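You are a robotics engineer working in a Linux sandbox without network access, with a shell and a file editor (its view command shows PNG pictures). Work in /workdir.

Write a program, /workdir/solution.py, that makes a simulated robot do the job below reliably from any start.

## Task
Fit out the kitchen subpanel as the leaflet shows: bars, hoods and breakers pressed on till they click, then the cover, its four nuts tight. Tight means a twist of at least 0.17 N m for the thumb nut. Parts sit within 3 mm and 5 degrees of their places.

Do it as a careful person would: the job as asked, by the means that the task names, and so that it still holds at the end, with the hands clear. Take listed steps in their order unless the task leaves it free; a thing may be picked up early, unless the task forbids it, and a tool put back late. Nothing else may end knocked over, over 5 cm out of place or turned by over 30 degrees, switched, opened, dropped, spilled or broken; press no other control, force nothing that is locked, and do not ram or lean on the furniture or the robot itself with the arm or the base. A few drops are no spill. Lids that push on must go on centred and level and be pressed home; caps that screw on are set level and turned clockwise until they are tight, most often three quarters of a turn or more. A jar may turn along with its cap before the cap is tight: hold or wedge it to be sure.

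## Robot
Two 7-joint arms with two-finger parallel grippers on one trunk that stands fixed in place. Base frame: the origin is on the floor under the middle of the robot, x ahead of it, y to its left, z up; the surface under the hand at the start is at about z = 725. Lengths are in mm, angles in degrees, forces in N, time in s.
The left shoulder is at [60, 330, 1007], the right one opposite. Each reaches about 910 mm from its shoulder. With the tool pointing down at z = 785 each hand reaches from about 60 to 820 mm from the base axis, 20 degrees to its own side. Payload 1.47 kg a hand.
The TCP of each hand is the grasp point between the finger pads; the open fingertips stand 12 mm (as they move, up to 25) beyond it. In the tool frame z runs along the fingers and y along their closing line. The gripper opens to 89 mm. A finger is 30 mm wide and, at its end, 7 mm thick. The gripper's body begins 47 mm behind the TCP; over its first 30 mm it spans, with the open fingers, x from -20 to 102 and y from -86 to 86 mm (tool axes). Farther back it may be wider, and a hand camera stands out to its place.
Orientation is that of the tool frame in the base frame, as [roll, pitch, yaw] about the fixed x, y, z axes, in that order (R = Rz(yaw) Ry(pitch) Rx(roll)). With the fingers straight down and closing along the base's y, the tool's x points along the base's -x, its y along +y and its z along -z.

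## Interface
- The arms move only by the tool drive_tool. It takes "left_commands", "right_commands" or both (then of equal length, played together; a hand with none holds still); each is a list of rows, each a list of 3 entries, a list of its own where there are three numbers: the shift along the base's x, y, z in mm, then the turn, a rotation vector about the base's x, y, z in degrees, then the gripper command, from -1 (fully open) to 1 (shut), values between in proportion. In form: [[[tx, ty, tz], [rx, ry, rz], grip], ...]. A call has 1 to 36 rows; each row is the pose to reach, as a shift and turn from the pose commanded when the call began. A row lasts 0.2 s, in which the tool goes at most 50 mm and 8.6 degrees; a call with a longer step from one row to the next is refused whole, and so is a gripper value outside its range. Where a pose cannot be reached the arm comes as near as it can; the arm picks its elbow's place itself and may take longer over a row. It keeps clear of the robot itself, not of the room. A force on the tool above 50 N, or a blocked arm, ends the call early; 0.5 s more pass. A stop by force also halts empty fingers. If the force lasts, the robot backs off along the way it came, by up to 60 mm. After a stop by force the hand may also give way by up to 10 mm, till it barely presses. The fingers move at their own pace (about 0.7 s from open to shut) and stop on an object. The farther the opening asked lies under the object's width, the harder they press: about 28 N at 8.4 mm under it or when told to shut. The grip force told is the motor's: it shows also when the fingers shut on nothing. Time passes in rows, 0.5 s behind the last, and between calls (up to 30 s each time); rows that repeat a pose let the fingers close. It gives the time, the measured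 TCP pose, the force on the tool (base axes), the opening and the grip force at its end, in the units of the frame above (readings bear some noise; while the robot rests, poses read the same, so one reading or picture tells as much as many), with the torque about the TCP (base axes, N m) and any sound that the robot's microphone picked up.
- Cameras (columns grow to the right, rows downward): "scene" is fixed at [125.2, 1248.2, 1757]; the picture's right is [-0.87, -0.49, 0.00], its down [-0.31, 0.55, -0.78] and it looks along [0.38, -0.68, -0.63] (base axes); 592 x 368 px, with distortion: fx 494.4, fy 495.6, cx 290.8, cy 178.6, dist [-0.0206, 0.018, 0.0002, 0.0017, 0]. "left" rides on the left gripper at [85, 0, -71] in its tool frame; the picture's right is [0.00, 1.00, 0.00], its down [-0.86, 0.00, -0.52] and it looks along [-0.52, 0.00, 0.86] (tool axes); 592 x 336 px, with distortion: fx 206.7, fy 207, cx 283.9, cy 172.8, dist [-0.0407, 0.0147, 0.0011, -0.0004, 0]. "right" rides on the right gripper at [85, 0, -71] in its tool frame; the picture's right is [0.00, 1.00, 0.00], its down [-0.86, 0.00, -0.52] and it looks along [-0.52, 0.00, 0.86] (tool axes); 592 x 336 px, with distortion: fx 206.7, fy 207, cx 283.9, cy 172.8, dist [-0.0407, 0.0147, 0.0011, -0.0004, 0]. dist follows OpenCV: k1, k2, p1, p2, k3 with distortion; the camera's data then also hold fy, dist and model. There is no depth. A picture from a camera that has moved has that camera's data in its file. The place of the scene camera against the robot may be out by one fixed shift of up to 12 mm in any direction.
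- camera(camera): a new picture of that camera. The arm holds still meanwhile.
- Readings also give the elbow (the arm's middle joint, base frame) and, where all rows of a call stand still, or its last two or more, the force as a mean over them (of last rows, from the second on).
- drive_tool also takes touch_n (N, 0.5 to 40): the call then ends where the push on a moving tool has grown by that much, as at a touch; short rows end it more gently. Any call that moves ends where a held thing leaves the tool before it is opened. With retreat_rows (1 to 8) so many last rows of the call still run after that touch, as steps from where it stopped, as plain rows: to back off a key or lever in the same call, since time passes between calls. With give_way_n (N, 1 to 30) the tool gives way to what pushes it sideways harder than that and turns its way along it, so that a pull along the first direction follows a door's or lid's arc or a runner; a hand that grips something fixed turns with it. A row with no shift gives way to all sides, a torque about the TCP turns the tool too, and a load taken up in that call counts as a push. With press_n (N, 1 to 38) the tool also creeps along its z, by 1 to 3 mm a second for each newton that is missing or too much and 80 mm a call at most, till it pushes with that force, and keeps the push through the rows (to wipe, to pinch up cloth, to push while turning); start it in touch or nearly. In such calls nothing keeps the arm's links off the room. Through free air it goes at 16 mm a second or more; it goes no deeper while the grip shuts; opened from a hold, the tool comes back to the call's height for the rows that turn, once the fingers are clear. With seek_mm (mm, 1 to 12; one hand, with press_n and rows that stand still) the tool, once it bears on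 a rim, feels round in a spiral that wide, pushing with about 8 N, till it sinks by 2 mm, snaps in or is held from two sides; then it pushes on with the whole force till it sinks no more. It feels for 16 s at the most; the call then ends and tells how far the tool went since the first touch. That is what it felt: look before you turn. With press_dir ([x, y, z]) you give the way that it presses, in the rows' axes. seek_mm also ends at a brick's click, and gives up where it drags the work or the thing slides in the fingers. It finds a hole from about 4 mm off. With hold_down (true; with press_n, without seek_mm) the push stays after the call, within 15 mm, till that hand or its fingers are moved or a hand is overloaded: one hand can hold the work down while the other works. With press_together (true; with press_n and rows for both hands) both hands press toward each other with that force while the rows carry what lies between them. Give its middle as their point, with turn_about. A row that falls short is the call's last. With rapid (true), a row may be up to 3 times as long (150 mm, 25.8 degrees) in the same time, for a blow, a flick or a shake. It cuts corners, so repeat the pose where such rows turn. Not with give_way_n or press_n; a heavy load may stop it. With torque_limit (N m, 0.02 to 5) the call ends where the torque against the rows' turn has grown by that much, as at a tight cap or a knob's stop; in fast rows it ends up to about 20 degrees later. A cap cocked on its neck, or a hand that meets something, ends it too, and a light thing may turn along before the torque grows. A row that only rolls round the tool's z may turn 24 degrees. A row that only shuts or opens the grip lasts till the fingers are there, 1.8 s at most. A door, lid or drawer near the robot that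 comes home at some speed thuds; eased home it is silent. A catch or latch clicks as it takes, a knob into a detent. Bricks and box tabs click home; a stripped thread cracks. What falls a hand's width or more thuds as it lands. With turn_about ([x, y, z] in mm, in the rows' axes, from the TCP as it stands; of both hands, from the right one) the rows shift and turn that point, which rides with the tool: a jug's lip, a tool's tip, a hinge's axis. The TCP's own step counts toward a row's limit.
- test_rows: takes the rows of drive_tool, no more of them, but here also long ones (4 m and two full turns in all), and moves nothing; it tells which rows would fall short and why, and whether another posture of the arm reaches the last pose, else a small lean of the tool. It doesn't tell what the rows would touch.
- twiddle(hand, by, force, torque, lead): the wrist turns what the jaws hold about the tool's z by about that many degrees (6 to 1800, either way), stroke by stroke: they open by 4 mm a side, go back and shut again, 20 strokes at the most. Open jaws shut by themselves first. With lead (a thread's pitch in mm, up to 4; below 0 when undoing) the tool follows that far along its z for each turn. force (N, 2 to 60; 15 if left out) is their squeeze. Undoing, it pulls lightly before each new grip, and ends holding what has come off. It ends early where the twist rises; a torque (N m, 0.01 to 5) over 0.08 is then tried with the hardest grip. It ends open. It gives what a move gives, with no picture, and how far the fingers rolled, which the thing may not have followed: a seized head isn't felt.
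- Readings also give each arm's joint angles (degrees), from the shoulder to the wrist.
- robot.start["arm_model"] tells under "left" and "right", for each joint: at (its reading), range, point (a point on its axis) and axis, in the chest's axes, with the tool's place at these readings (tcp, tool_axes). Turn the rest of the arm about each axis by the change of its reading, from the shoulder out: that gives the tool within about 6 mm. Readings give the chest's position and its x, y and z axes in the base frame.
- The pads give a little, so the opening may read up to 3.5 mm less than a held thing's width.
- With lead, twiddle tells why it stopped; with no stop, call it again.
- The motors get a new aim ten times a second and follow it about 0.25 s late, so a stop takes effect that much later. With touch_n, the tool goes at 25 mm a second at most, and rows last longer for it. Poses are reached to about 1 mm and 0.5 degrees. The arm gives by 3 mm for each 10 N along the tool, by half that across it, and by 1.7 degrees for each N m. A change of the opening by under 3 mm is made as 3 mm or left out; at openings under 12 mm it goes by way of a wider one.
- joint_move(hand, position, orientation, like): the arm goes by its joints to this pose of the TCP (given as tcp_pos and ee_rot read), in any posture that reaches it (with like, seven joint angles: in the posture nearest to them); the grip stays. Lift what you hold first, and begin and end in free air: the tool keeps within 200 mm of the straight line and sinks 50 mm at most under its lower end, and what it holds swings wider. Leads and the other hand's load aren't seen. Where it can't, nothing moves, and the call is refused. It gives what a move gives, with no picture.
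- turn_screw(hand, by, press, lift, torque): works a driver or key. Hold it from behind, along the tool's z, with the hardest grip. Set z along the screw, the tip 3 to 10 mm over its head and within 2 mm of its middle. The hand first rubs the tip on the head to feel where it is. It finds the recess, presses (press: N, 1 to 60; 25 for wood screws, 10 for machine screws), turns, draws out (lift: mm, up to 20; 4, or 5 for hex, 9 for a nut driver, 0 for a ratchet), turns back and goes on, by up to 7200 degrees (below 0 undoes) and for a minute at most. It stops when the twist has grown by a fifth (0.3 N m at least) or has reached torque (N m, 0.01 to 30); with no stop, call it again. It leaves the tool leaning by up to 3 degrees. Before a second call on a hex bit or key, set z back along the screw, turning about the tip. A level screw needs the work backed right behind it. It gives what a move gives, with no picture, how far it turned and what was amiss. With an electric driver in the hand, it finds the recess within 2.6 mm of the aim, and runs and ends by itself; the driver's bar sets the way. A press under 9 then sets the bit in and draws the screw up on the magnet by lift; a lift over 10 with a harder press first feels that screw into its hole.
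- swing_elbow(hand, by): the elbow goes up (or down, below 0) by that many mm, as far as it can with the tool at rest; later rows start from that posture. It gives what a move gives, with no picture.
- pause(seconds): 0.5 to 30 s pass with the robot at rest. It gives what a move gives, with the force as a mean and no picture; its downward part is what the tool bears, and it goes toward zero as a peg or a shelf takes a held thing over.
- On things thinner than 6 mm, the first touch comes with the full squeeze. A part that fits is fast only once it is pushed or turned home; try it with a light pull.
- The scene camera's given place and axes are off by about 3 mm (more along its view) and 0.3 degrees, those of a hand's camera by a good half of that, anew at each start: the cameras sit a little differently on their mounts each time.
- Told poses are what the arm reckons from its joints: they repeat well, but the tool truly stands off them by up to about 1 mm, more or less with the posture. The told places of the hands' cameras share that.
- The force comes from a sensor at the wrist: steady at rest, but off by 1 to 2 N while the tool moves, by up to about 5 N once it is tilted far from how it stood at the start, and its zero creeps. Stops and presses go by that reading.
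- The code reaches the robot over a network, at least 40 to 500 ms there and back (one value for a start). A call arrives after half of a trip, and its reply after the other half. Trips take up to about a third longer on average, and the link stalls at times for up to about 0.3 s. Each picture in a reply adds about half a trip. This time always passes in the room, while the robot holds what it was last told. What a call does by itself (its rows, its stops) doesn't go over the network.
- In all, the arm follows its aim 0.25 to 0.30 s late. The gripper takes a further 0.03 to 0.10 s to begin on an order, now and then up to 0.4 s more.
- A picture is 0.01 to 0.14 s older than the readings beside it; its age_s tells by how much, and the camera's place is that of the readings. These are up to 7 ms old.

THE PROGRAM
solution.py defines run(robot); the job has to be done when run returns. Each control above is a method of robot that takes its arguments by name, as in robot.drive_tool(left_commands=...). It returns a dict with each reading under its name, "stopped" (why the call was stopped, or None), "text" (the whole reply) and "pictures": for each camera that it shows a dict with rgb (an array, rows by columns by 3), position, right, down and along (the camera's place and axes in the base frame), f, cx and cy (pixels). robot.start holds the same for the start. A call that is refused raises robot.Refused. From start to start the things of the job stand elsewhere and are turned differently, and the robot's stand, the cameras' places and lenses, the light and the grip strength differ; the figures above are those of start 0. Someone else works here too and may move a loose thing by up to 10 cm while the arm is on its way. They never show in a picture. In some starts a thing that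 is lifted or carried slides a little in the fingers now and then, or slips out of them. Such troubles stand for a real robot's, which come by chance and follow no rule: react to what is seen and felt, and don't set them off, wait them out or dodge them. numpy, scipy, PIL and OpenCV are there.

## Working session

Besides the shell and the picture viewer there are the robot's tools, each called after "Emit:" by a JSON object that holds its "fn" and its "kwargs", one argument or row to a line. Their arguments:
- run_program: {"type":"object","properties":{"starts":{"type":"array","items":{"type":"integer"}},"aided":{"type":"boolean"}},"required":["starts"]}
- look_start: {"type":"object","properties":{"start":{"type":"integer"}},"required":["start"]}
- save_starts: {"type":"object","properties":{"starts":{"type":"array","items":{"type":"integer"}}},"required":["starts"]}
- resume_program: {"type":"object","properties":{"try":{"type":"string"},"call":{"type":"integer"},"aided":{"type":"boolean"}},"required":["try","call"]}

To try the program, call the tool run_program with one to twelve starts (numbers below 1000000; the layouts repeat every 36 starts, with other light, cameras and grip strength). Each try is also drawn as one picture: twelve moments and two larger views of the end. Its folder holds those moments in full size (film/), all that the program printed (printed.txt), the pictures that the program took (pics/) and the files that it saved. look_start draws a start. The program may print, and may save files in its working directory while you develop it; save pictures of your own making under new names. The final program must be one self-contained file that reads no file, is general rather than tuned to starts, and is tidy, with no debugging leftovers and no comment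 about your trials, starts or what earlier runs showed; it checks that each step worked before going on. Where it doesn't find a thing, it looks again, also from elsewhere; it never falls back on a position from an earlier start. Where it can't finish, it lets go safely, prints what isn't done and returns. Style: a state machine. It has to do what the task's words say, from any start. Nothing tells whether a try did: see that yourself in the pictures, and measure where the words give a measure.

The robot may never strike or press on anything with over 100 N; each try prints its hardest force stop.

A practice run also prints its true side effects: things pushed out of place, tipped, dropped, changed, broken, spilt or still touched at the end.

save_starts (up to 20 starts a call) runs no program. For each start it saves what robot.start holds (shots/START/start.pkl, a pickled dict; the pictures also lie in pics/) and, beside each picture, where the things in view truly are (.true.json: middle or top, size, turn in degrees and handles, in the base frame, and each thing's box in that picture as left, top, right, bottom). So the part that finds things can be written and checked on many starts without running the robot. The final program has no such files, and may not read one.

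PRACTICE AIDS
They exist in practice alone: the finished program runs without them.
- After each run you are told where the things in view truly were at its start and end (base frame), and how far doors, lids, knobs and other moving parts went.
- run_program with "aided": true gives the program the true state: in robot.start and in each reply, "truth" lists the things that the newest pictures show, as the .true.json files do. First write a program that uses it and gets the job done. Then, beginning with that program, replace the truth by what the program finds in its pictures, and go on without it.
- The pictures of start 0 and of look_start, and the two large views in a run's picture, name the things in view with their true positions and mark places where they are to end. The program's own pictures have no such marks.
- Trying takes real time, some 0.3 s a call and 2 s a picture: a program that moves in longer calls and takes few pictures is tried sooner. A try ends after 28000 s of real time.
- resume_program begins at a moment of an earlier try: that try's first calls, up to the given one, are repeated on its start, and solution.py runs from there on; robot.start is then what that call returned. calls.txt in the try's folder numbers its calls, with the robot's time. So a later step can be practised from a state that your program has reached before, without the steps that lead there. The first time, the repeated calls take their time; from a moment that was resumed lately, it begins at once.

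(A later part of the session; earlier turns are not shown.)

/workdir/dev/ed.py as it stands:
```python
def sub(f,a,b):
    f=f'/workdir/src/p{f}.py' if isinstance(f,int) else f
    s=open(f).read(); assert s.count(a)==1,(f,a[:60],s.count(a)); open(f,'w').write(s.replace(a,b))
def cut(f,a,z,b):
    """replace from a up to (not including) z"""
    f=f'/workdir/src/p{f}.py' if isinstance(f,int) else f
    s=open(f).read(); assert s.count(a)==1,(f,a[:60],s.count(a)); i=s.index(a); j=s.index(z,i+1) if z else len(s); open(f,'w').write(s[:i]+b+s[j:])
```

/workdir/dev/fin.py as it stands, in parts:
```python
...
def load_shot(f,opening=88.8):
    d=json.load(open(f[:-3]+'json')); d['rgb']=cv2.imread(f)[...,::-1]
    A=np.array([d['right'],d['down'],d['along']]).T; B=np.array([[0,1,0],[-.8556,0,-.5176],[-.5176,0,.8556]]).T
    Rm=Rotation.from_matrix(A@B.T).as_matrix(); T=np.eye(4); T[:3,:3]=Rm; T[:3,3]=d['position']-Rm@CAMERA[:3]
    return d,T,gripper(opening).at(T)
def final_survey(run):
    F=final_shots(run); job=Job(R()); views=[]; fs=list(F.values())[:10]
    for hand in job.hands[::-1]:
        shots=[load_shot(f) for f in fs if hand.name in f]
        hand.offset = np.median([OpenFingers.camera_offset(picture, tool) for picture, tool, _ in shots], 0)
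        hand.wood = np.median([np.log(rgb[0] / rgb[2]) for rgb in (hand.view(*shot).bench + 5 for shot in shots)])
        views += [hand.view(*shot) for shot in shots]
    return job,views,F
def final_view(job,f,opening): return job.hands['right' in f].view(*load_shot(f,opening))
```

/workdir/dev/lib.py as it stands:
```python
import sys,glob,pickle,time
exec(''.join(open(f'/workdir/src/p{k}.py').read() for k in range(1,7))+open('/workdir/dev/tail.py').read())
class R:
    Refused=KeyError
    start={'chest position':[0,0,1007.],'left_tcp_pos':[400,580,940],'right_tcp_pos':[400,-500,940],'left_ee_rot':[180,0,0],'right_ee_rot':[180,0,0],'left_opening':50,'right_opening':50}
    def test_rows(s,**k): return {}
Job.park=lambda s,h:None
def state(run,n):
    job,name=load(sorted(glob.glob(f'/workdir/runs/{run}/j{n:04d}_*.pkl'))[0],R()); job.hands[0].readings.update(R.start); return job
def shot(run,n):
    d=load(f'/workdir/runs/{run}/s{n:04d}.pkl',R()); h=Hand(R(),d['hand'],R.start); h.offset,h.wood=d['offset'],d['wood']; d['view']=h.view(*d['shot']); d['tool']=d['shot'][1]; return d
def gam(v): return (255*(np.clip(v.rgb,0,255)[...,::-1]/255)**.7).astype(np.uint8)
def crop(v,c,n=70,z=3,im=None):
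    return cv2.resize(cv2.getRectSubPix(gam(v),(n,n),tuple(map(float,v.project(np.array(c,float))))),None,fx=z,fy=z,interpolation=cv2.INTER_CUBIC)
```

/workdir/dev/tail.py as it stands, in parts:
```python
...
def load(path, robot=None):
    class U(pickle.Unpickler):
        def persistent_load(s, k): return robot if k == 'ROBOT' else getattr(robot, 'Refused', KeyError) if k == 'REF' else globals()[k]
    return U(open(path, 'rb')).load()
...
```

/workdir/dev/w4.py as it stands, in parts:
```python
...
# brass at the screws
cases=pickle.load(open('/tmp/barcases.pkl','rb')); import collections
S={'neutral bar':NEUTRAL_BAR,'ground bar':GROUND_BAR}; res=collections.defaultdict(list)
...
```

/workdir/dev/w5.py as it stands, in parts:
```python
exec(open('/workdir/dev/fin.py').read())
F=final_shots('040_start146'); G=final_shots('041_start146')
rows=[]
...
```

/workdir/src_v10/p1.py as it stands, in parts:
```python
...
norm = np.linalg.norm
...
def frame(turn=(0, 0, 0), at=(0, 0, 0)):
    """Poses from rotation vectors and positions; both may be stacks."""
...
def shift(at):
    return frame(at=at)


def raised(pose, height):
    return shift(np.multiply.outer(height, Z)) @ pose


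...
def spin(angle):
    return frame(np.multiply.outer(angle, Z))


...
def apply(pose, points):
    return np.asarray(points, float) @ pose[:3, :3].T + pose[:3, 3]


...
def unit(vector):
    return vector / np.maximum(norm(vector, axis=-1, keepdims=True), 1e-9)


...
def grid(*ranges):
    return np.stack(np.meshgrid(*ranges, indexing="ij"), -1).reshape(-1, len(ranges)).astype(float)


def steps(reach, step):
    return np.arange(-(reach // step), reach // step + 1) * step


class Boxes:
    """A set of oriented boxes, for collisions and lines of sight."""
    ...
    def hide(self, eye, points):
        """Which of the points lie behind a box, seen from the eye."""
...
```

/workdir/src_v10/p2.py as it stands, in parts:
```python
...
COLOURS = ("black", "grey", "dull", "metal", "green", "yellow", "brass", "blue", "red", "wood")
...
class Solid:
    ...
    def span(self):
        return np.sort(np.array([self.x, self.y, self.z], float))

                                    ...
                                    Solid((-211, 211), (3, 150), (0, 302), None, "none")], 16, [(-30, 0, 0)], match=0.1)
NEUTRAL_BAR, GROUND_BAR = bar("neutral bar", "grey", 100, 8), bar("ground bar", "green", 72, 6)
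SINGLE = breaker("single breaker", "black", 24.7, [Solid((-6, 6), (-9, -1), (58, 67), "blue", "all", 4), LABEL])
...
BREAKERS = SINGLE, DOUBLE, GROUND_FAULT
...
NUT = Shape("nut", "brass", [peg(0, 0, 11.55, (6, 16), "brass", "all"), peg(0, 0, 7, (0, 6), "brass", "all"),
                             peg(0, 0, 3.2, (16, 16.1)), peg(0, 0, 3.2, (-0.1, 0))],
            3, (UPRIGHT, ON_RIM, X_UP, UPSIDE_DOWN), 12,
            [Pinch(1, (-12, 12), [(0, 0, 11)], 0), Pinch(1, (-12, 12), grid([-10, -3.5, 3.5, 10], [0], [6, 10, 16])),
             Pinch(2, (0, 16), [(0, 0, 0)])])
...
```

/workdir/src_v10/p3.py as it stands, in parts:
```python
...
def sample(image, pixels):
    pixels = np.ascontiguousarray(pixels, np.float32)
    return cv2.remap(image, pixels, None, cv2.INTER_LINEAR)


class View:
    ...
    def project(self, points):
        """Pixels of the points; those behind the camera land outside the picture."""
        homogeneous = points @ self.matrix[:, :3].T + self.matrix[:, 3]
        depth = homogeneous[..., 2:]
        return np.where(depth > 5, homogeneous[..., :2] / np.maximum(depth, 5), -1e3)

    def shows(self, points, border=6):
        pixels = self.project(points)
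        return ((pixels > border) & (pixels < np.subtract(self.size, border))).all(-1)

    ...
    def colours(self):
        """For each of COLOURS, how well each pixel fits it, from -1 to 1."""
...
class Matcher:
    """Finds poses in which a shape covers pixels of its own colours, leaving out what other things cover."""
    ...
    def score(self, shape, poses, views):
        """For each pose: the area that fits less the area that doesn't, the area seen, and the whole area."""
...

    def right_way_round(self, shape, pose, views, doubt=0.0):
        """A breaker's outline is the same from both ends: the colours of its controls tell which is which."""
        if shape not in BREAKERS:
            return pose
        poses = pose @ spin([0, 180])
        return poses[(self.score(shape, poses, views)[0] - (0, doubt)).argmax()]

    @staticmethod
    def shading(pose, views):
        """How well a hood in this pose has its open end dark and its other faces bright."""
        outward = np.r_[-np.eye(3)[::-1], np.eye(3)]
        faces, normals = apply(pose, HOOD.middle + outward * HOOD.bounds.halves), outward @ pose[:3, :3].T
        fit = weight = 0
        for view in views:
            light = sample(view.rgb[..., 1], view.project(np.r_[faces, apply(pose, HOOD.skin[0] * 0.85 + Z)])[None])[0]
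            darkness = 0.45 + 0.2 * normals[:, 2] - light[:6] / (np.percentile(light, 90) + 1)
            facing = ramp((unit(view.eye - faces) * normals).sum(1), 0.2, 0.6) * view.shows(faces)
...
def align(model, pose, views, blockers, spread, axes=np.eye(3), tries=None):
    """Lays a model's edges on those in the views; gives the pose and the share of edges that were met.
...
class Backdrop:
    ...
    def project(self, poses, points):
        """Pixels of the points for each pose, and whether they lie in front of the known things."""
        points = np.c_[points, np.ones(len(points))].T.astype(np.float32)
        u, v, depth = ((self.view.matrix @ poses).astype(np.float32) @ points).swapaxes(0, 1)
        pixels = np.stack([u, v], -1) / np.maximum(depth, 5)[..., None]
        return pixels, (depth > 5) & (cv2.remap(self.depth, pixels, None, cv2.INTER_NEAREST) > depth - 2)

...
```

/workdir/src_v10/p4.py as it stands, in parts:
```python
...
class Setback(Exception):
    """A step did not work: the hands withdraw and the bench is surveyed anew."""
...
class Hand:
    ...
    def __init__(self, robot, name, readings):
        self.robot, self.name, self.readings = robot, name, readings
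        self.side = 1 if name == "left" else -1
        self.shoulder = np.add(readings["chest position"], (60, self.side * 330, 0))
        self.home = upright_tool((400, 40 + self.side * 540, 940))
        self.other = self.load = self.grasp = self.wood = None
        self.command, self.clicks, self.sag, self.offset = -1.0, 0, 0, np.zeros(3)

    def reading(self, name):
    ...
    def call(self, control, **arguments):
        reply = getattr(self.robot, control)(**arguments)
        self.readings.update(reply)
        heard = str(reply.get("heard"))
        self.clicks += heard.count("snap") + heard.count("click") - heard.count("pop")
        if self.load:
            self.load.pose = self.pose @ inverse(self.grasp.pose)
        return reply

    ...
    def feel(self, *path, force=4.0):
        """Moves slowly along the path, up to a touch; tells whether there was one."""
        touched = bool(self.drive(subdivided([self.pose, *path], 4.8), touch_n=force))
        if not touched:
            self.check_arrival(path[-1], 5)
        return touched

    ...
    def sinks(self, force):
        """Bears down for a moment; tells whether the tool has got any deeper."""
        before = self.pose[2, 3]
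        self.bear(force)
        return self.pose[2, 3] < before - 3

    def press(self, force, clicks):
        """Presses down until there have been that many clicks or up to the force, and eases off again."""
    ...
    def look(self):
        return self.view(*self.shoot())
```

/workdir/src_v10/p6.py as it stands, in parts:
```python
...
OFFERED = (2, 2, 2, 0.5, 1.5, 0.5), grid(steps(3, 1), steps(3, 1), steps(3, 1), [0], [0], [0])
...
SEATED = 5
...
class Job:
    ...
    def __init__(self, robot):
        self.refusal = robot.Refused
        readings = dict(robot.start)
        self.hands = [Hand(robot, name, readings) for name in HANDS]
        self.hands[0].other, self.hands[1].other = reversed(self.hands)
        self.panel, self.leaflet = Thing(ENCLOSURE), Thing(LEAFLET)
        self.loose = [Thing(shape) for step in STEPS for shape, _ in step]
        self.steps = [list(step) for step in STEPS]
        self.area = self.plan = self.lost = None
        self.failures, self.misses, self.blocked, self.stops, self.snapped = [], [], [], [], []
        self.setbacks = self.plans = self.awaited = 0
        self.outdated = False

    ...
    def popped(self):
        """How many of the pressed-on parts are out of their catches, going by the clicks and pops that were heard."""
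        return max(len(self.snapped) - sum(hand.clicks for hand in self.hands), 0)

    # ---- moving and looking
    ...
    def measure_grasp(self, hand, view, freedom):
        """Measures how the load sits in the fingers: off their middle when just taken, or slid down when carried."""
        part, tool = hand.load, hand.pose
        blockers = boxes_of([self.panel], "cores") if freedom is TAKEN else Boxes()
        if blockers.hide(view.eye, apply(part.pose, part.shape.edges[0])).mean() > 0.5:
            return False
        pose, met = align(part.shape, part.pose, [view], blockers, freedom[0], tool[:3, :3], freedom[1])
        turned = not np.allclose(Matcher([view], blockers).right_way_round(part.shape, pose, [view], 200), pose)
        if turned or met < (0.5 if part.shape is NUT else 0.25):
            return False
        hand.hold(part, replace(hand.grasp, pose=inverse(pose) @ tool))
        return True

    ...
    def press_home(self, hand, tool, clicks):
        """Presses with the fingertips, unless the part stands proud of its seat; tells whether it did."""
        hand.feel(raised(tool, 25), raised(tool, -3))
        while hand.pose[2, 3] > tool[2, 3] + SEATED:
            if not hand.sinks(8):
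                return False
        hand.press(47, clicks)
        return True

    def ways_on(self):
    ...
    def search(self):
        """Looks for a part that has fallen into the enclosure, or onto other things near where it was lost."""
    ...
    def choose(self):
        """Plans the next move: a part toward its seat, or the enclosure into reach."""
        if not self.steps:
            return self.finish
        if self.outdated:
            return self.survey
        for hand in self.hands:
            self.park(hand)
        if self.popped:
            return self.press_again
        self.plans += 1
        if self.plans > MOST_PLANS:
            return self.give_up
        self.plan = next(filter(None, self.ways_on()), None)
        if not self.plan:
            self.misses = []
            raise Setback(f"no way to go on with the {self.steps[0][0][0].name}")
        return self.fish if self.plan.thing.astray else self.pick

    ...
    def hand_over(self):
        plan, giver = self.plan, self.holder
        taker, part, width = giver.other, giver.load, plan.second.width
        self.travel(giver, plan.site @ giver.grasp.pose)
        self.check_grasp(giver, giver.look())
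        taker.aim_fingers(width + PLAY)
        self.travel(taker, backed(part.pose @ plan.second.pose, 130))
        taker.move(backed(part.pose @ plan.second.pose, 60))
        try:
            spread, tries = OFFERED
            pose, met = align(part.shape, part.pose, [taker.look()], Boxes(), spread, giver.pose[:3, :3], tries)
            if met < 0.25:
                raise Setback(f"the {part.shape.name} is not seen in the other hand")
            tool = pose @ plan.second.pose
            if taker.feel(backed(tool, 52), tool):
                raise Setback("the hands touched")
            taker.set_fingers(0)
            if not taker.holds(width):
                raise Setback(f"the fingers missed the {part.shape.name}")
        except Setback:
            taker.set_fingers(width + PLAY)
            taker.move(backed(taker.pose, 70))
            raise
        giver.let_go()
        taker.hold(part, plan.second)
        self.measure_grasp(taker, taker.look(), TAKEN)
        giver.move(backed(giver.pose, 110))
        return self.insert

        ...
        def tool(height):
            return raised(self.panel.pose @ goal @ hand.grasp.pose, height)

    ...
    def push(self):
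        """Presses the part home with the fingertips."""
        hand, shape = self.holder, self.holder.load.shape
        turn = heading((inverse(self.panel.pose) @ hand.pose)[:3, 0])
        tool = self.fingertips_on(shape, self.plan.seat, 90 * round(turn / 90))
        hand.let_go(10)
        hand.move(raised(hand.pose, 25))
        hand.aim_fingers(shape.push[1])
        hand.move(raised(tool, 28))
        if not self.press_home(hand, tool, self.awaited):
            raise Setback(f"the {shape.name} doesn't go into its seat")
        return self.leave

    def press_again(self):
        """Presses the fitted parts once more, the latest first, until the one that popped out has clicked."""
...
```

View /workdir/v/w5.png

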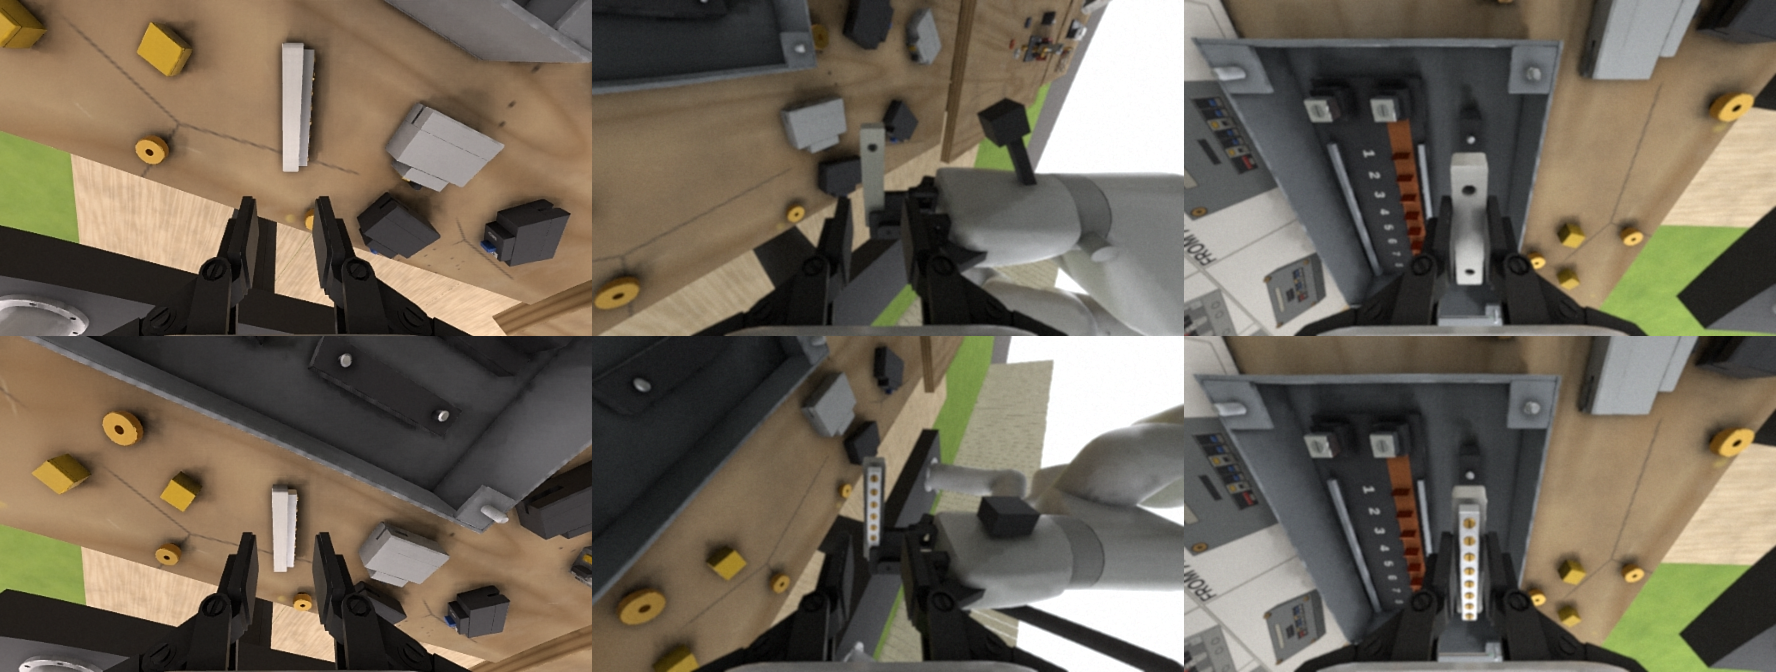

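```bash
cd /workdir && export OMP_NUM_THREADS=1 OPENBLAS_NUM_THREADS=1 && cat > dev/w6.py <<'E'
exec(open('/workdir/dev/fin.py').read())
import collections
cases=pickle.load(open('/tmp/barcases.pkl','rb')); res=collections.defaultdict(list)
s=NEUTRAL_BAR
def cue(P,v):
    pts=apply(P,np.array([x.span.mean(1) for x in s.solids if x.round]))
    pts=pts[v.shows(pts)&~v.hands.hide(v.eye,pts)&(unit(v.eye-pts)@P[:3,2]>0.5)]
    if len(pts)<3: return None
    red,light,blue=np.log(v.rgb/v.bench+.04).transpose(2,0,1); cool=(blue-red).astype(np.float32); px=v.project(pts)[None]
    return [np.median(sample(cv2.erode(cool,np.ones((5,5))),px))]+[np.median(sample(cv2.morphologyEx(cool,cv2.MORPH_GRADIENT,np.ones((k,k))),px)) for k in (5,7)]+[np.median(sample(cv2.erode(v.colours[COLOURS.index('grey')],np.ones((5,5))),px)),len(pts)]
for run,n,kind,name,met in cases:
    if name!='neutral bar': continue
    d=shot(run,n); v=d['view']; P=[p for m,p in d['things'] if m==name][0]
    P=align(s,P,[v],Boxes(),(2,2,2,.5,.5,.5),tries=grid(steps(3,1),steps(3,1),steps(2,1),[0],[0],[0]))[0]
    c=cue(P,v)
    if c: res[kind].append(c)
for k,r in sorted(res.items()):
    r=np.array(r); print(k,len(r),[np.percentile(r[:,j],[0,50,100]).round(2).tolist() for j in range(5)])
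# real negatives
job,views,F=final_survey('040_start146')
for n,op in ((38,30),(42,17),(47,17),(49,17)):
    v=final_view(job,F[n],op); d,T,_=load_shot(F[n],op)
    best=None
    for dz in np.arange(-10,90,3):
        for dx in np.arange(-40,41,4):
          for tilt in (-30,-15,0,15,30):
            P=T@frame((0,tilt,0),(dx,0,dz))@frame((180,0,0))
            g=Matcher([v],Boxes()).score(s,P[None],[v])[0,0]
            if best is None or g>best[0]: best=g,P
    print(n,np.round(cue(best[1],v),2).tolist())
E
time python3 dev/w6.py
```

```text
hand_over1 43 [[-0.85, -0.56, -0.35], [0.6, 0.75, 0.95], [0.74, 0.95, 1.2], [-1.0, -1.0, -1.0], [6.0, 6.0, 8.0]]
hand_over2 43 [[-1.1, -0.74, -0.54], [0.47, 0.78, 1.01], [0.85, 1.04, 1.34], [-1.0, -1.0, -1.0], [5.0, 6.0, 8.0]]
insert0 51 [[-0.93, -0.56, -0.44], [0.35, 0.56, 0.81], [0.61, 0.79, 1.04], [-1.0, -1.0, -1.0], [8.0, 8.0, 8.0]]
insert1 51 [[-0.96, -0.55, -0.24], [0.38, 0.57, 0.8], [0.61, 0.79, 1.05], [-1.0, -1.0, -0.98], [7.0, 8.0, 8.0]]
pick0 8 [[-0.52, -0.45, -0.35], [0.57, 0.62, 0.75], [0.74, 0.78, 0.89], [-1.0, -1.0, -1.0], [8.0, 8.0, 8.0]]
pick1 8 [[-0.7, -0.6, -0.48], [0.5, 0.62, 0.75], [0.77, 0.92, 0.99], [-1.0, -1.0, -1.0], [8.0, 8.0, 8.0]]Traceback (most recent call last):
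  File "/workdir/dev/w6.py", line 30, in <module>
    print(n,np.round(cue(best[1],v),2).tolist())
            ~~~~~~~~^^^^^^^^^^^^^^^^^^
    return _wrapfunc(a, 'round', decimals=decimals, out=out)
    return _wrapit(obj, method, *args, **kwds)
    result = getattr(arr, method)(*args, **kwds)
TypeError: unsupported operand type(s) for *: 'NoneType' and 'float'

real	0m19.744s
user	0m17.838s
sys	0m2.125s
```

```bash
cd /workdir && export OMP_NUM_THREADS=1 OPENBLAS_NUM_THREADS=1 && cat > dev/w7.py <<'E'
exec(open('/workdir/dev/fin.py').read())
job,views,F=final_survey('040_start146')
ims=[]
for n,op,a,b in ((38,30,(280,130),(282,200)),(42,17,None,None),(47,17,(285,170),(285,270))):
    v=final_view(job,F[n],op); ims.append(gam(v))
    if not a: continue
    red,light,blue=np.log(v.rgb/v.bench+.04).transpose(2,0,1); cool=(blue-red).astype(np.float32)
    for dx in (-4,-2,0,2,4):
        px=(np.linspace(a,b,7)+(dx,0))[None]
        print(n,dx,np.round([np.median(sample(cv2.erode(cool,np.ones((5,5))),px))]+[np.median(sample(cv2.morphologyEx(cool,cv2.MORPH_GRADIENT,np.ones((k,k))),px)) for k in (5,7)]+[np.median(sample(cv2.erode(v.colours[COLOURS.index('grey')],np.ones((5,5))),px))],2).tolist())
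cv2.imwrite('/workdir/v/w7.png',np.hstack(ims))
E
python3 dev/w7.py
```

```text
38 -4 [0.3400000035762787, 0.019999999552965164, 0.029999999329447746, 1.0]
38 -2 [0.3400000035762787, 0.029999999329447746, 0.03999999910593033, 1.0]
38 0 [0.3400000035762787, 0.029999999329447746, 0.03999999910593033, 1.0]
38 2 [0.3400000035762787, 0.029999999329447746, 0.029999999329447746, 1.0]
38 4 [0.33000001311302185, 0.019999999552965164, 0.03999999910593033, 1.0]
47 -4 [0.3799999952316284, 0.009999999776482582, 0.019999999552965164, 1.0]
47 -2 [0.3799999952316284, 0.019999999552965164, 0.019999999552965164, 1.0]
47 0 [0.3799999952316284, 0.019999999552965164, 0.019999999552965164, 1.0]
47 2 [0.3799999952316284, 0.019999999552965164, 0.029999999329447746, 1.0]
47 4 [0.3799999952316284, 0.019999999552965164, 0.029999999329447746, 1.0]
```

```bash
cd /workdir && grep -l "pop" runs/*/log.txt | wc -l; grep -H "pop" runs/0[2-4]*/log.txt | cut -c1-40,150-330 | head -30; grep -H "press_again" runs/*/log.txt | head -20; grep -l "Not sure" runs/*/printed.txt
```

```text
15
runs/021_start103/log.txt:265 t500 l dri, 32, 93, -22, 54, -63] the left tool went since the first touch: [0.2, 1.0, 0.0] | heard: pop | stopped in row 5 (left hand): it sank and bears again, or is held from two sides; th
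runs/021_start106/log.txt:802 t1534 l dr28, 40, -7, 84, 5, 54, -64] heard: snap, pop
runs/021_start106/log.txt:836 t1598 l dr7, 46, 25, 79, -22, 59, -47] heard: snap, pop
runs/025_start110/log.txt:334 t745 l dri57, 98] heard: pop | stopped in row 14 (left hand): the force on the tool changed by as much as was asked; the commanded pose now lies on the row's line, as far along as the tool go
runs/029_start50/log.txt:!! fake pop
runs/029_start52/log.txt:!! fake pop
runs/029_start52/log.txt:713 t1302 l dri heard: pop, pop, pop, pop, pop, pop, pop | stops so far: 2
runs/029_start52/log.txt:799 t1440 l dri[-31, 32, 8, 99, -5, 49, -41] heard: pop | stops so far: 2
runs/029_start53/log.txt:!! fake pop
runs/029_start54/log.txt:!! fake pop
runs/029_start56/log.txt:536 t1118 l driard: pop, pop
runs/029_start56/log.txt:542 t1130 l dri17] heard: pop, pop, pop, pop, pop
runs/029_start56/log.txt:726 t1468 l drid: pop | stops so far: 4 | stopped in row 1 (left hand): the held thing left the tool; the commanded pose is now the measured one
runs/029_start57/log.txt:!! fake pop
runs/029_start57/log.txt:554 t1038 l dri pop | stops so far: 1, the hardest at 52 N | stopped in row 2 (left hand): the force on the tool passed its limit at 52 N (the readings are from after the stop); the commanded pose
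runs/029_start57/log.txt:558 t1044 l dri [1, 38, 27, 94, -21, 52, -56] heard: pop | stops so far: 1, the hardest at 52 N
runs/030_start48/log.txt:!! fake pop
runs/030_start52/log.txt:!! fake pop
runs/030_start53/log.txt:!! fake pop
runs/030_start57/log.txt:!! fake pop
runs/030_start57/log.txt:658 t1200 l dri7, 46, 22, 78, -19, 59, -48] heard: snap, pop | stops so far: 1
runs/030_start57/log.txt:664 t1208 l driard: pop | stops so far: 1
runs/029_start50/log.txt:== 331 press_again real 854 cpu 37
runs/029_start52/log.txt:== 348 press_again real 812 cpu 49
runs/029_start52/log.txt:== 749 press_again real 1580 cpu 111
runs/029_start53/log.txt:== 292 press_again real 822 cpu 36
runs/029_start54/log.txt:== 591 press_again real 1340 cpu 179
runs/029_start56/log.txt:== 614 press_again real 1377 cpu 102
runs/029_start56/log.txt:!! Setback in press_again: the left hand fell short
runs/029_start56/log.txt:== 701 press_again real 1594 cpu 107
runs/029_start56/log.txt:!! Setback in press_again: the left hand fell short
runs/029_start56/log.txt:== 802 press_again real 1841 cpu 111
runs/029_start56/log.txt:!! Setback in press_again: the left hand fell short
runs/029_start56/log.txt:== 916 press_again real 2073 cpu 128
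runs/029_start56/log.txt:!! Setback in press_again: the left hand fell short
runs/029_start56/log.txt:== 978 press_again real 2211 cpu 132
runs/029_start56/log.txt:!! Setback in press_again: the left hand fell short
runs/029_start56/log.txt:== 1037 press_again real 2362 cpu 136
runs/029_start56/log.txt:!! Setback in press_again: the left hand fell short
runs/029_start56/log.txt:== 1122 press_again real 2514 cpu 146
runs/029_start56/log.txt:!! Setback in press_again: the left hand fell short
runs/029_start57/log.txt:== 512 press_again real 1121 cpu 100
runs/029_start50/printed.txt
runs/029_start52/printed.txt
runs/029_start53/printed.txt
runs/029_start54/printed.txt
runs/029_start57/printed.txt
runs/030_start48/printed.txt
runs/030_start52/printed.txt
runs/030_start53/printed.txt
runs/030_start57/printed.txt
runs/032_start48/printed.txt
runs/040_start146/printed.txt
```

```bash
cd /workdir && sed -n 80,140p dev/tail.py; cat dev/sim.py | head -120
```

```text
    if RESUME and robot.start.get('t', 0) > 1:
        robot.n = int(RESUME.split('j')[-1][:4]); job, name = load(RESUME, robot); state = getattr(job, name)
        job.hands[0].readings.update({k: v for k, v in robot.start.items()})
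    else:
        job = Job(robot); state = job.survey
    STATE['job'] = job; t0 = time.time()
    import io, contextlib
    if 'experiment' in globals(): state = experiment(job, state)
    while state:
        if state.__name__ in STOP(job): break
        for k in ('pictures', 'truth', 'arm_model'): job.hands[0].readings.pop(k, None)
        job.panel.shape.__dict__.pop('skin', None) if job.panel.shape is not ENCLOSURE and False else None
        dump((job, state.__name__), f'j{robot.n:04d}_{state.__name__}.pkl')
        log(f'== {robot.n} {state.__name__} real {time.time() - t0:.0f} cpu {time.process_time():.0f}')
        out = io.StringIO()
        try:
            with contextlib.redirect_stdout(out): nxt = job.step(state)
        except Exception:
            log(traceback.format_exc()); print(traceback.format_exc()[-700:]); break
        if out.getvalue(): log('!!', out.getvalue().strip()); print(robot.n, out.getvalue().strip()[:150])
        if state == job.choose and nxt in (job.pick, job.fish): log(describe(job.plan))
        if state == job.search: log('strays', [(t.shape.name, (inverse(job.panel.pose) @ t.pose @ shift(t.shape.middle))[:3, 3], t.middle, t.pose[2, :3]) for t in job.loose if t.astray], 'missing', len(job.missing))
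        if state == job.survey: log([(t.shape.name[:8], None if t.pose is None else t.middle.round().tolist()) for t in job.things], [h.offset for h in job.hands])
        state = nxt
    print('left:', sum(map(len, job.steps)), 't', robot.last.get('t'), 'real', round(time.time() - t0))
"""Offline dry run of the planner on detected layouts: moves are taken as done."""
import sys,pickle,time
import os
SRC=os.environ.get('SRC','src'); NOISE=int(os.environ.get('NOISE',0)); DROPS=float(os.environ.get('DROPS',0))
exec(''.join(open(f'/workdir/{SRC}/p{k}.py').read() for k in range(1,7))+open('/workdir/dev/tail.py').read())
class R:
    Refused=KeyError
    start={'chest position':[0,0,1007.],'left_tcp_pos':[400,580,940],'right_tcp_pos':[400,-500,940],'left_ee_rot':[180,0,0],'right_ee_rot':[180,0,0],'left_opening':50,'right_opening':50}
    def test_rows(s,**k): return {}
Job.park=lambda s,h:None
def jitter(t,rng,a):
    if NOISE: t.pose=shift(t.middle+rng.normal(0,a,3)*(X+Y))@spin(rng.normal(0,a)*(0.3 if t.shape.large else 1))@shift(-t.middle)@t.pose
def layout(s,job):
    for t,(n,P) in zip(job.things,pickle.load(open(f'/workdir/lay/{s}.pkl','rb'))): t.pose=P
V='-v' in sys.argv
if __name__=='__main__':
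  for s in [int(a) for a in sys.argv[1:] if a.isdigit()]:
    job=Job(R()); layout(s,job); rng=np.random.default_rng(s+100*NOISE); [jitter(t,rng,1) for t in job.things]; t0=time.time(); out=[]
    c=boxes_of([job.panel,*job.loose]).corners().reshape(-1,3)[:,:2]; job.area=np.array([c.min(0),c.max(0)])
    while job.steps:
        try: st=job.choose()
        except Setback as e: out.append(f'FAIL {e}'); dump((job,'choose'),f'/tmp/fail_{NOISE}_{s}.pkl'); break
        if st not in (job.pick,job.fish): out.append('GIVEUP'); dump((job,'choose'),f'/tmp/fail_{NOISE}_{s}.pkl'); break
        p=job.plan
        if V: print(describe(p))
        if DROPS and p.thing is not job.panel and rng.random()<DROPS:
            t=p.thing
            for _ in range(300):
                at=(t.middle if rng.random()<.5 else job.panel.middle)*(X+Y)+rng.normal(0,(80,130,0) if not t.shape.large else (30,50,0))
                P=shift(at)@spin(rng.uniform(0,360))@(t.shape.rests[rng.integers(len(t.shape.rests))] if not t.shape.large else t.shape.rests[0])
                if (at[:2]>job.area[0]).all() and (at[:2]<job.area[1]).all() and t.shape.boxes.gap(P,boxes_of([o for o in job.things if o is not t],'bounds'))[0]>1: t.pose=P; t.astray=False; out.append('*'+t.shape.name[:3]); break
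            continue
        n=p.thing.shape.name; n=''.join(w[0] for w in n.split()).upper()
        if p.seat:
            out.append(f"{n}{'' if p.site is None else '>'}{p.hand.name[0]}{p.cost:.0f}")
            job.loose.remove(p.thing); job.panel.shape=job.panel.shape.joined(p.thing.shape,p.seat); job.steps[0].remove((p.thing.shape,p.seat)); job.steps=[x for x in job.steps if x]; job.plans=0; job.stops=[]
        else:
            out.append(f"[{'' if p.grasp.width else 'DRAG'}{n.lower()}{p.hand.name[0]}{p.cost:.0f}{(p.goal-p.pose)[:2,3].round() if p.thing is job.panel else ''}]"); p.thing.pose=p.thing.shape.settled(p.goal) if p.grasp.width and p.thing is not job.panel else p.goal; jitter(p.thing,rng,2); hasattr(job,'stops') and p.grasp.width and job.stops.append(p.thing.middle); out[-1]+="F"*(st==job.fish); [setattr(t,"astray",False) for t in job.loose if st==job.fish]
    print(s,f'{time.time()-t0:.0f}s',' '.join(out),flush=True)
```

```bash
cd /workdir && PYTHONPATH=dev python3 - <<'E'
from ed import *
sub(3,'''    @staticmethod
    def shading(pose, views):''','''    def belies(self, shape, pose):
        """Whether a close view shows a part another way round than the pose has it.

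        The neutral bar is then plain grey where its brass screws should be.
        """
        if shape is not NEUTRAL_BAR:
            return not np.allclose(self.right_way_round(shape, pose, self.views, 200), pose)
        view, screws = self.views[0], apply(pose, [solid.span.mean(1) for solid in shape.solids if solid.round])
        plain = sample(cv2.erode(view.colours[COLOURS.index("grey")], np.ones((9, 9))), view.project(screws)[None]) > 0
        return (plain & (unit(view.eye - screws) @ pose[:3, 2] > 0.5)).sum() > 4

    @staticmethod
    def shading(pose, views):''')
sub(4,'''        self.command, self.clicks, self.sag, self.offset = -1.0, 0, 0, np.zeros(3)
''','''        self.clicks = self.pops = self.sag = 0
        self.command, self.offset = -1.0, np.zeros(3)
''')
sub(4,'''        self.clicks += heard.count("snap") + heard.count("click") - heard.count("pop")
''','''        self.clicks += heard.count("snap") + heard.count("click")
        self.pops += heard.count("pop")
''')
sub(6,'''        self.setbacks = self.plans = self.awaited = 0
''','''        self.setbacks = self.plans = self.awaited = self.doubts = 0
''')
sub(6,'''        return max(len(self.snapped) - sum(hand.clicks for hand in self.hands), 0)
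''','''        return max(len(self.snapped) - self.doubts - sum(hand.clicks - hand.pops for hand in self.hands), 0)
''')
sub(6,'''        turned = not np.allclose(Matcher([view], blockers).right_way_round(part.shape, pose, [view], 200), pose)
        if turned or met < (0.5 if part.shape is NUT else 0.25):
''','''        if met < (0.5 if part.shape is NUT else 0.25) or Matcher([view], blockers).belies(part.shape, pose):
''')
sub(6,'''            spread, tries = OFFERED
            pose, met = align(part.shape, part.pose, [taker.look()], Boxes(), spread, giver.pose[:3, :3], tries)
            if met < 0.25:
                raise Setback(f"the {part.shape.name} is not seen in the other hand")
''','''            view, (spread, tries) = taker.look(), OFFERED
            pose, met = align(part.shape, part.pose, [view], Boxes(), spread, giver.pose[:3, :3], tries)
            if met < 0.25 or Matcher([view], Boxes()).belies(part.shape, pose):
                raise Setback(f"the {part.shape.name} doesn't sit in the other hand as it should")
''')
sub(6,'''        """Presses with the fingertips, unless the part stands proud of its seat; tells whether it did."""
        hand.feel(raised(tool, 25), raised(tool, -3))
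        while hand.pose[2, 3] > tool[2, 3] + SEATED:
            if not hand.sinks(8):
                return False
        hand.press(47, clicks)
        return True
''','''        """Presses with the fingertips till it clicks, unless the part stands proud of its seat or isn't there."""
        if not hand.feel(raised(tool, 25), raised(tool, -8)):
            return
        while hand.pose[2, 3] > tool[2, 3] + SEATED:
            if not hand.sinks(8):
                return
        hand.press(47, clicks)
''')
sub(6,'''        if not self.press_home(hand, tool, self.awaited):
            raise Setback(f"the {shape.name} doesn't go into its seat")
        return self.leave
''','''        self.press_home(hand, tool, self.awaited)
        if hand.clicks < self.awaited:
            raise Setback(f"the {shape.name} doesn't click home")
        return self.leave
''')
sub(6,'''        if self.popped:
            print("Not sure that every part has clicked home.")
            self.hands[0].clicks += self.popped
        return self.choose
''','''        self.doubts += self.popped
        return self.choose
''')
sub(6,'''        if not self.steps:
            print("The subpanel is fitted out.")
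        return None
''','''        if self.doubts:
            print("Not done: a part popped out of its catch and did not click home again.")
        elif not self.steps:
            print("The subpanel is fitted out.")
        return None
''')
E
awk 'length>120' src/p?.py; grep -n "clicks" src/p?.py
```

```text
src/p4.py:41:        self.clicks = self.pops = self.sag = 0
src/p4.py:63:        self.clicks += heard.count("snap") + heard.count("click")
src/p4.py:207:    def press(self, force, clicks):
src/p4.py:208:        """Presses down until there have been that many clicks or up to the force, and eases off again."""
src/p4.py:210:            if self.clicks < clicks:
src/p4.py:214:            if self.clicks >= clicks or push > force - 3:
src/p6.py:64:        """How many of the pressed-on parts are out of their catches, going by the clicks and pops that were heard."""
src/p6.py:65:        return max(len(self.snapped) - self.doubts - sum(hand.clicks - hand.pops for hand in self.hands), 0)
src/p6.py:174:    def press_home(self, hand, tool, clicks):
src/p6.py:175:        """Presses with the fingertips till it clicks, unless the part stands proud of its seat or isn't there."""
src/p6.py:181:        hand.press(47, clicks)
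src/p6.py:408:        self.awaited = hand.clicks + 1
src/p6.py:429:        return self.push if hand.clicks < self.awaited else self.leave
src/p6.py:441:        if hand.clicks < self.awaited:
src/p6.py:454:                self.press_home(hand, self.fingertips_on(shape, seat, side), hand.clicks + 1)
```

```bash
cd /workdir && python3 - <<'E'
import glob,re,collections
# how did presses by fingertips end in the logs: force at the click, and how many push states
n=collections.Counter(); F=[]
for f in sorted(glob.glob('runs/0[2-4]*/log.txt')):
    st=None
    for l in open(f):
        m=re.match(r'== (\d+) (\w+)',l)
        if m: st=m.group(2); n[st]+=1
        elif 'snap' in l and 'heard' in l:
            m=re.search(r"press_n': ([\d.]+)",l); n['snap',st,m.group(1) if m else 'touch' if 'touch_n' in l else 'plain']+=1
for k,v in sorted(n.items(),key=str): print(k,v)
E
```

```text
choose 1629
drag 46
finish 66
fish 167
give_up 15
hand_over 433
insert 840
lay 40
leave 729
pick 1178
press 485
press_again 20
pull 89
push 45
put_down 307
recover 288
screw 163
search 221
survey 500
('snap', 'insert', '10') 5
('snap', 'insert', '6') 4
('snap', 'insert', 'touch') 4
('snap', 'leave', 'plain') 1
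('snap', 'press', '12') 10
('snap', 'press', '22') 243
('snap', 'press', '30') 212
('snap', 'press', '38') 11
('snap', 'press_again', '1.5') 1
('snap', 'press_again', '22') 2
('snap', 'press_again', '30') 3
('snap', 'press_again', '8.5') 1
('snap', 'press_again', 'plain') 4
('snap', 'push', '12') 5
('snap', 'push', '22') 31
('snap', 'push', '30') 8
```

```bash
cd /workdir && python3 - <<'E'
import glob,re,collections
for f in sorted(glob.glob('runs/0[2-4]*/log.txt')):
    st=None; L=open(f).read().split('\n')
    for i,l in enumerate(L):
        m=re.match(r'== (\d+) (\w+)',l)
        if m: st=m.group(2)
        elif 'snap' in l and 'heard' in l and (st=='leave' or (st=='press_again' and ("1.5," in l or "8.5" in l[:70]))):
            print(f); print('\n'.join(re.sub(r" T \[.*?\]| q \[.*?\]","",x)[:200] for x in L[i-9:i+3])); print()
E
```

```text
runs/029_start52/log.txt
791 t1425 l drive5 {'press_n': 22, 'give_way_n': 1} [591.7 562.  810.7] F [-0.6  0.  20.8] o 53.1 stops so far: 2
792 t1427 l drive5 {'press_n': 30, 'give_way_n': 1} [592.  562.5 809.9] F [-0.9 -1.  27.7] o 54.9 stops so far: 2
793 t1430 l drive5 {'press_n': 38, 'give_way_n': 1} [591.5 561.3 807.1] F [-2.7 -2.1 34.8] o 61.5 stops so far: 2
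794 t1431 l drive2  [591.6 561.7 807.4] F [-3.3 -2.1 39.3] o 60.3 stops so far: 2
795 t1433 l drive2  [591.6 562.1 807.4] F [-7.7 -2.9 43.8] o 59.1 stops so far: 2
796 t1435 l drive2  [591.7 562.3 807.5] F [-7.7 -2.6 44.5] o 58.8 heard: snap | stops so far: 2
797 t1437 l drive2 {'press_n': 35.5, 'give_way_n': 1} [591.7 562.9 808.6] F [ 2.9  1.  34.8] o 55.5 stops so far: 2
798 t1438 l drive2 {'press_n': 26.5, 'give_way_n': 1} [591.3 562.  811.3] F [-2.2 -1.8  2.1] o 47.7 stops so far: 2 | stopped in row 2 (left hand): the held thing left the tool; the commanded pose is 
799 t1440 l drive2 {'press_n': 17.5, 'give_way_n': 1} [592.9 564.2 810.2] F [-9.  -2.1 16.1] o 52.8 heard: pop | stops so far: 2
800 t1442 l drive2 {'press_n': 8.5, 'give_way_n': 1} [592.7 563.9 810.6] F [-0.1 -0.3  9.1] o 51.9 heard: snap | stops so far: 2
801 t1443 l drive4 {'press_n': 1.5, 'give_way_n': 1} [591.6 561.8 810.5] F [-1.  -0.6  1.6] o 54.0 stops so far: 2 | stopped in row 3 (left hand): the held thing left the tool; the commanded pose is n
802 t1444 l drive3  [591.9 562.8 843.4] F [-0.9 -0.3  0.3] o 54.0 stops so far: 2

runs/029_start56/log.txt
718 t1452 l drive4  [658.3 673.4 843.3] F [ 0.3  0.2 -0.2] o 53.5 stops so far: 3
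   align a0719_enclosure met 0.53 moved [ 0.1 -0.1 -0.4] [ 0.  -0.   0.1] err [ 1.9 -1.9  2.1] yaw -76.36 (-76.0, 0)
720 t1455 l drive8 {'touch_n': 4.0} [658.7 672.7 808.6] F [0.  0.5 0.5] o 53.5 stops so far: 3 | stopped in row 8 (left hand): the force on the tool changed by as much as was asked; the commanded pose
721 t1458 l drive5 {'press_n': 12, 'give_way_n': 1} [660.4 673.2 808.9] F [ 1.  -0.2  9.6] o 51.5 stops so far: 3
722 t1459 l drive5 {'press_n': 22, 'give_way_n': 1} [660.  672.8 808.7] F [ 0.3  0.3 -0.8] o 54.5 stops so far: 3 | stopped in row 1 (left hand): the held thing left the tool; the commanded pose is no
723 t1461 l drive5 {'press_n': 30, 'give_way_n': 1} [661.7 674.1 804.2] F [-3.4 -2.8 23.9] o 66.8 stops so far: 3
724 t1464 l drive5 {'press_n': 38, 'give_way_n': 1} [660.6 673.7 803.1] F [-2.9 -1.2 33.9] o 68.5 stops so far: 3
725 t1466 l drive2  [661.2 673.6 808.8] F [-2.8 -2.3  1.1] o 51.5 stops so far: 4 | stopped in row 2 (left hand): the arm was blocked (hand on something outside); the commanded pose is now the measure
726 t1468 l drive2  [661.  675.  809.3] F [-5.8 -3.2  2.5] o 50.8 heard: pop | stops so far: 4 | stopped in row 1 (left hand): the held thing left the tool; the commanded pose is now the measured one
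727 t1469 l drive2  [665.3 677.2 808.5] F [-1.   1.3 11.2] o 53.5 heard: snap | stops so far: 4
728 t1471 l drive2  [665.9 677.5 808.1] F [-2.9 -1.6 19.6] o 53.5 stops so far: 4
729 t1473 l drive2  [666.5 677.4 808.5] F [-6.3 -3.  27.1] o 53.5 stops so far: 4

runs/029_start57/log.txt
550 t1033 l drive5 {'press_n': 30, 'give_way_n': 1} [605.7  89.8 808.6] F [0.4 0.1 0.2] o 54.0 stopped in row 5 (left hand): the held thing left the tool; the commanded pose is now the measured one
551 t1034 l drive5 {'press_n': 38, 'give_way_n': 1} [609.5  89.1 808.6] F [-2.9  3.  34.1] o 53.2 
552 t1035 l drive2  [609.9  89.  808.3] F [-4.9  4.4 39.3] o 54.0 
553 t1037 l drive2  [610.4  88.9 807.5] F [-5.2  4.6 41.6] o 56.4 
554 t1038 l drive2  [610.6  89.8 808.2] F [0.5 0.3 0.5] o 56.0 heard: pop | stops so far: 1, the hardest at 52 N | stopped in row 2 (left hand): the force on the tool passed its limit at 52 N (the rea
555 t1040 l drive2  [612.   89.3 807.7] F [-4.9  3.8 14.8] o 57.6 heard: snap | stops so far: 1, the hardest at 52 N
556 t1041 l drive2  [611.   89.3 808.2] F [-12.6   8.1  29. ] o 55.2 stops so far: 1, the hardest at 52 N
557 t1042 l drive2 {'press_n': 20.0, 'give_way_n': 1} [608.5  89.4 809.2] F [-0.1 -0.2  0.2] o 50.8 stops so far: 1, the hardest at 52 N | stopped in row 2 (left hand): the held thing left the tool; t
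558 t1044 l drive2 {'press_n': 11.0, 'give_way_n': 1} [609.5  89.3 808.6] F [-6.6  3.5 12.7] o 53.2 heard: pop | stops so far: 1, the hardest at 52 N
559 t1046 l drive4 {'press_n': 1.5, 'give_way_n': 1} [607.   90.9 808.6] F [0.3 0.2 0.4] o 54.0 heard: snap | stops so far: 1, the hardest at 52 N
560 t1047 l drive3  [607.4  90.  843.9] F [0.4 0.1 0.3] o 54.0 stops so far: 1, the hardest at 52 N
561 t1051 l drive15  [399.8 580.7 939.7] F [0.3 0.2 0.5] o 54.0 stops so far: 1, the hardest at 52 N

runs/030_start57/log.txt
657 t1198 l drive5 {'press_n': 22, 'give_way_n': 1} [600.8 -18.8 812.9] F [-0.7  0.6 20.7] o 43.9 stops so far: 1
658 t1200 l drive5 {'press_n': 30, 'give_way_n': 1} [600.7 -18.1 811.8] F [-1.2  1.3 27.8] o 43.9 heard: snap, pop | stops so far: 1
659 t1202 l drive5 {'press_n': 38, 'give_way_n': 1} [600.6 -18.2 809.9] F [-2.5  1.5 36.5] o 43.9 heard: snap | stops so far: 1
660 t1203 l drive2 {'press_n': 27.5, 'give_way_n': 1} [600.6 -18.2 809.9] F [ 3.8 -2.1 27.9] o 43.9 stops so far: 1
661 t1204 l drive2 {'press_n': 18.5, 'give_way_n': 1} [600.6 -18.2 809.9] F [ 6.7 -4.3 19.8] o 43.9 stops so far: 1
662 t1205 l drive2 {'press_n': 9.5, 'give_way_n': 1} [600.6 -18.2 809.9] F [ 2.2 -1.7 14.1] o 43.9 stops so far: 1
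663 t1206 l drive4 {'press_n': 1.5, 'give_way_n': 1} [600.6 -18.1 809.9] F [ 0.9 -0.8  4.4] o 43.9 stops so far: 1
== 663 leave real 1064 cpu 81
664 t1208 l drive1  [600.5 -18.1 809.8] F [ 0.4 -0.1  0.2] o 56.4 heard: pop | stops so far: 1
665 t1210 l drive3  [599.  -16.7 838.3] F [ 0.5 -0.1  0.1] o 56.4 heard: snap | stops so far: 1
== 665 choose real 1066 cpu 81
666 t1215 l drive19  [399.6 580.6 940.6] F [ 0.4 -0.1  0.1] o 56.4 stops so far: 1
```

```bash
cd /workdir && PYTHONPATH=dev python3 - <<'E'
from ed import *
sub(4,'''        self.clicks = self.pops = self.sag = 0
        self.command, self.offset = -1.0, np.zeros(3)
''','''        self.command, self.sag, self.offset = -1.0, 0, np.zeros(3)
        self.clicks, self.has_clicked = 0, False
''')
sub(4,'''        self.clicks += heard.count("snap") + heard.count("click")
        self.pops += heard.count("pop")
''','''        snaps = heard.count("snap") + heard.count("click")
        self.clicks += snaps - heard.count("pop")
        self.has_clicked |= snaps > 0
''')
sub(6,'sum(hand.clicks - hand.pops for hand in self.hands)','sum(hand.clicks for hand in self.hands)')
sub(6,'''        self.awaited = hand.clicks + 1
''','''        self.awaited, hand.has_clicked = hand.clicks + 1, False
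''')
sub(6,'''        if hand.clicks < self.awaited:
            raise Setback(f"the {shape.name} doesn't click home")''','''        if not hand.has_clicked:
            raise Setback(f"the {shape.name} doesn't click home")''')
E
export OMP_NUM_THREADS=1 OPENBLAS_NUM_THREADS=1; cat > dev/w8.py <<'E'
"""belies() on all logged close views of parts that then went home: should never fire."""
exec(open('/workdir/dev/fin.py').read())
import collections,re
out=[]
for f in sorted(glob.glob('/workdir/runs/0[2-4]*/log.txt')):
    run=f.split('/')[-2]; st=None; k=0; cur=[]; name=None
    for l in open(f):
        m=re.match(r'== (\d+) (\w+)',l)
        if m: st=m.group(2); k=0
        if l.startswith('PLAN'): name=re.match(r'PLAN (.*?) (left|right)',l).group(1); cur=[]
        m=re.match(r'   align a(\d+)_(neutral|ground|single|double) met (\S+)',l)
        if m and st in('pick','hand_over','insert'):
            cur.append((run,int(m.group(1)),f'{st}{k}',name)); k+=1
        if l.startswith('==') and st=='leave': out+=cur; cur=[]
S={s.name:s for s in (NEUTRAL_BAR,*BREAKERS)}; res=collections.Counter(); low=collections.defaultdict(list)
for run,n,kind,name in out:
    if name not in S or kind=='pick0' or (name!='neutral bar' and kind!='hand_over1'): continue
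    try: d=shot(run,n)
    except Exception as e: continue
    v=d['view']; s=S[name]; P=min([p for m,p in d['things'] if m==name and p is not None],key=lambda p:norm(p[:3,3]-d['tool'][:3,3]))
    P=align(s,P,[v],Boxes(),(2,2,2,.5,.5,.5),tries=grid(steps(3,1),steps(3,1),steps(2,1),[0],[0],[0]))[0]
    M=Matcher([v],Boxes()); b=M.belies(s,P); res[name,kind,bool(b)]+=1
    if b: print('FIRED',run,n,kind,name)
    if name!='neutral bar': g=M.score(s,P@spin([0,180]),[v])[0]; low[name].append(g[0]-g[1])
    else:
        for dx in (-5.6,5.6): res['shifted',kind,bool(M.belies(s,P@shift(dx*X)))]+=1
for k,v in sorted(res.items()): print(k,v)
for k,v in low.items(): print(k,np.percentile(v,[0,5,50]))
E
time python3 dev/w8.py
```

```text
('double breaker', 'hand_over1', False) 44
('ground fault breaker', 'hand_over1', False) 85
('neutral bar', 'hand_over0', False) 43
('neutral bar', 'hand_over1', False) 43
('neutral bar', 'hand_over2', False) 43
('neutral bar', 'insert0', False) 51
('neutral bar', 'insert1', False) 51
('neutral bar', 'pick1', False) 51
('shifted', 'hand_over0', False) 86
('shifted', 'hand_over1', False) 86
('shifted', 'hand_over2', False) 86
('shifted', 'insert0', False) 102
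('shifted', 'insert1', False) 102
('shifted', 'pick1', False) 102
('single breaker', 'hand_over1', False) 162
ground fault breaker [1464.4 1662.3 1854.8]
single breaker [ 326.1 1454.2 1581.2]
double breaker [2423.6 2720.3 3120.9]
real	0m27.850s
user	0m25.945s
sys	0m1.531s
```

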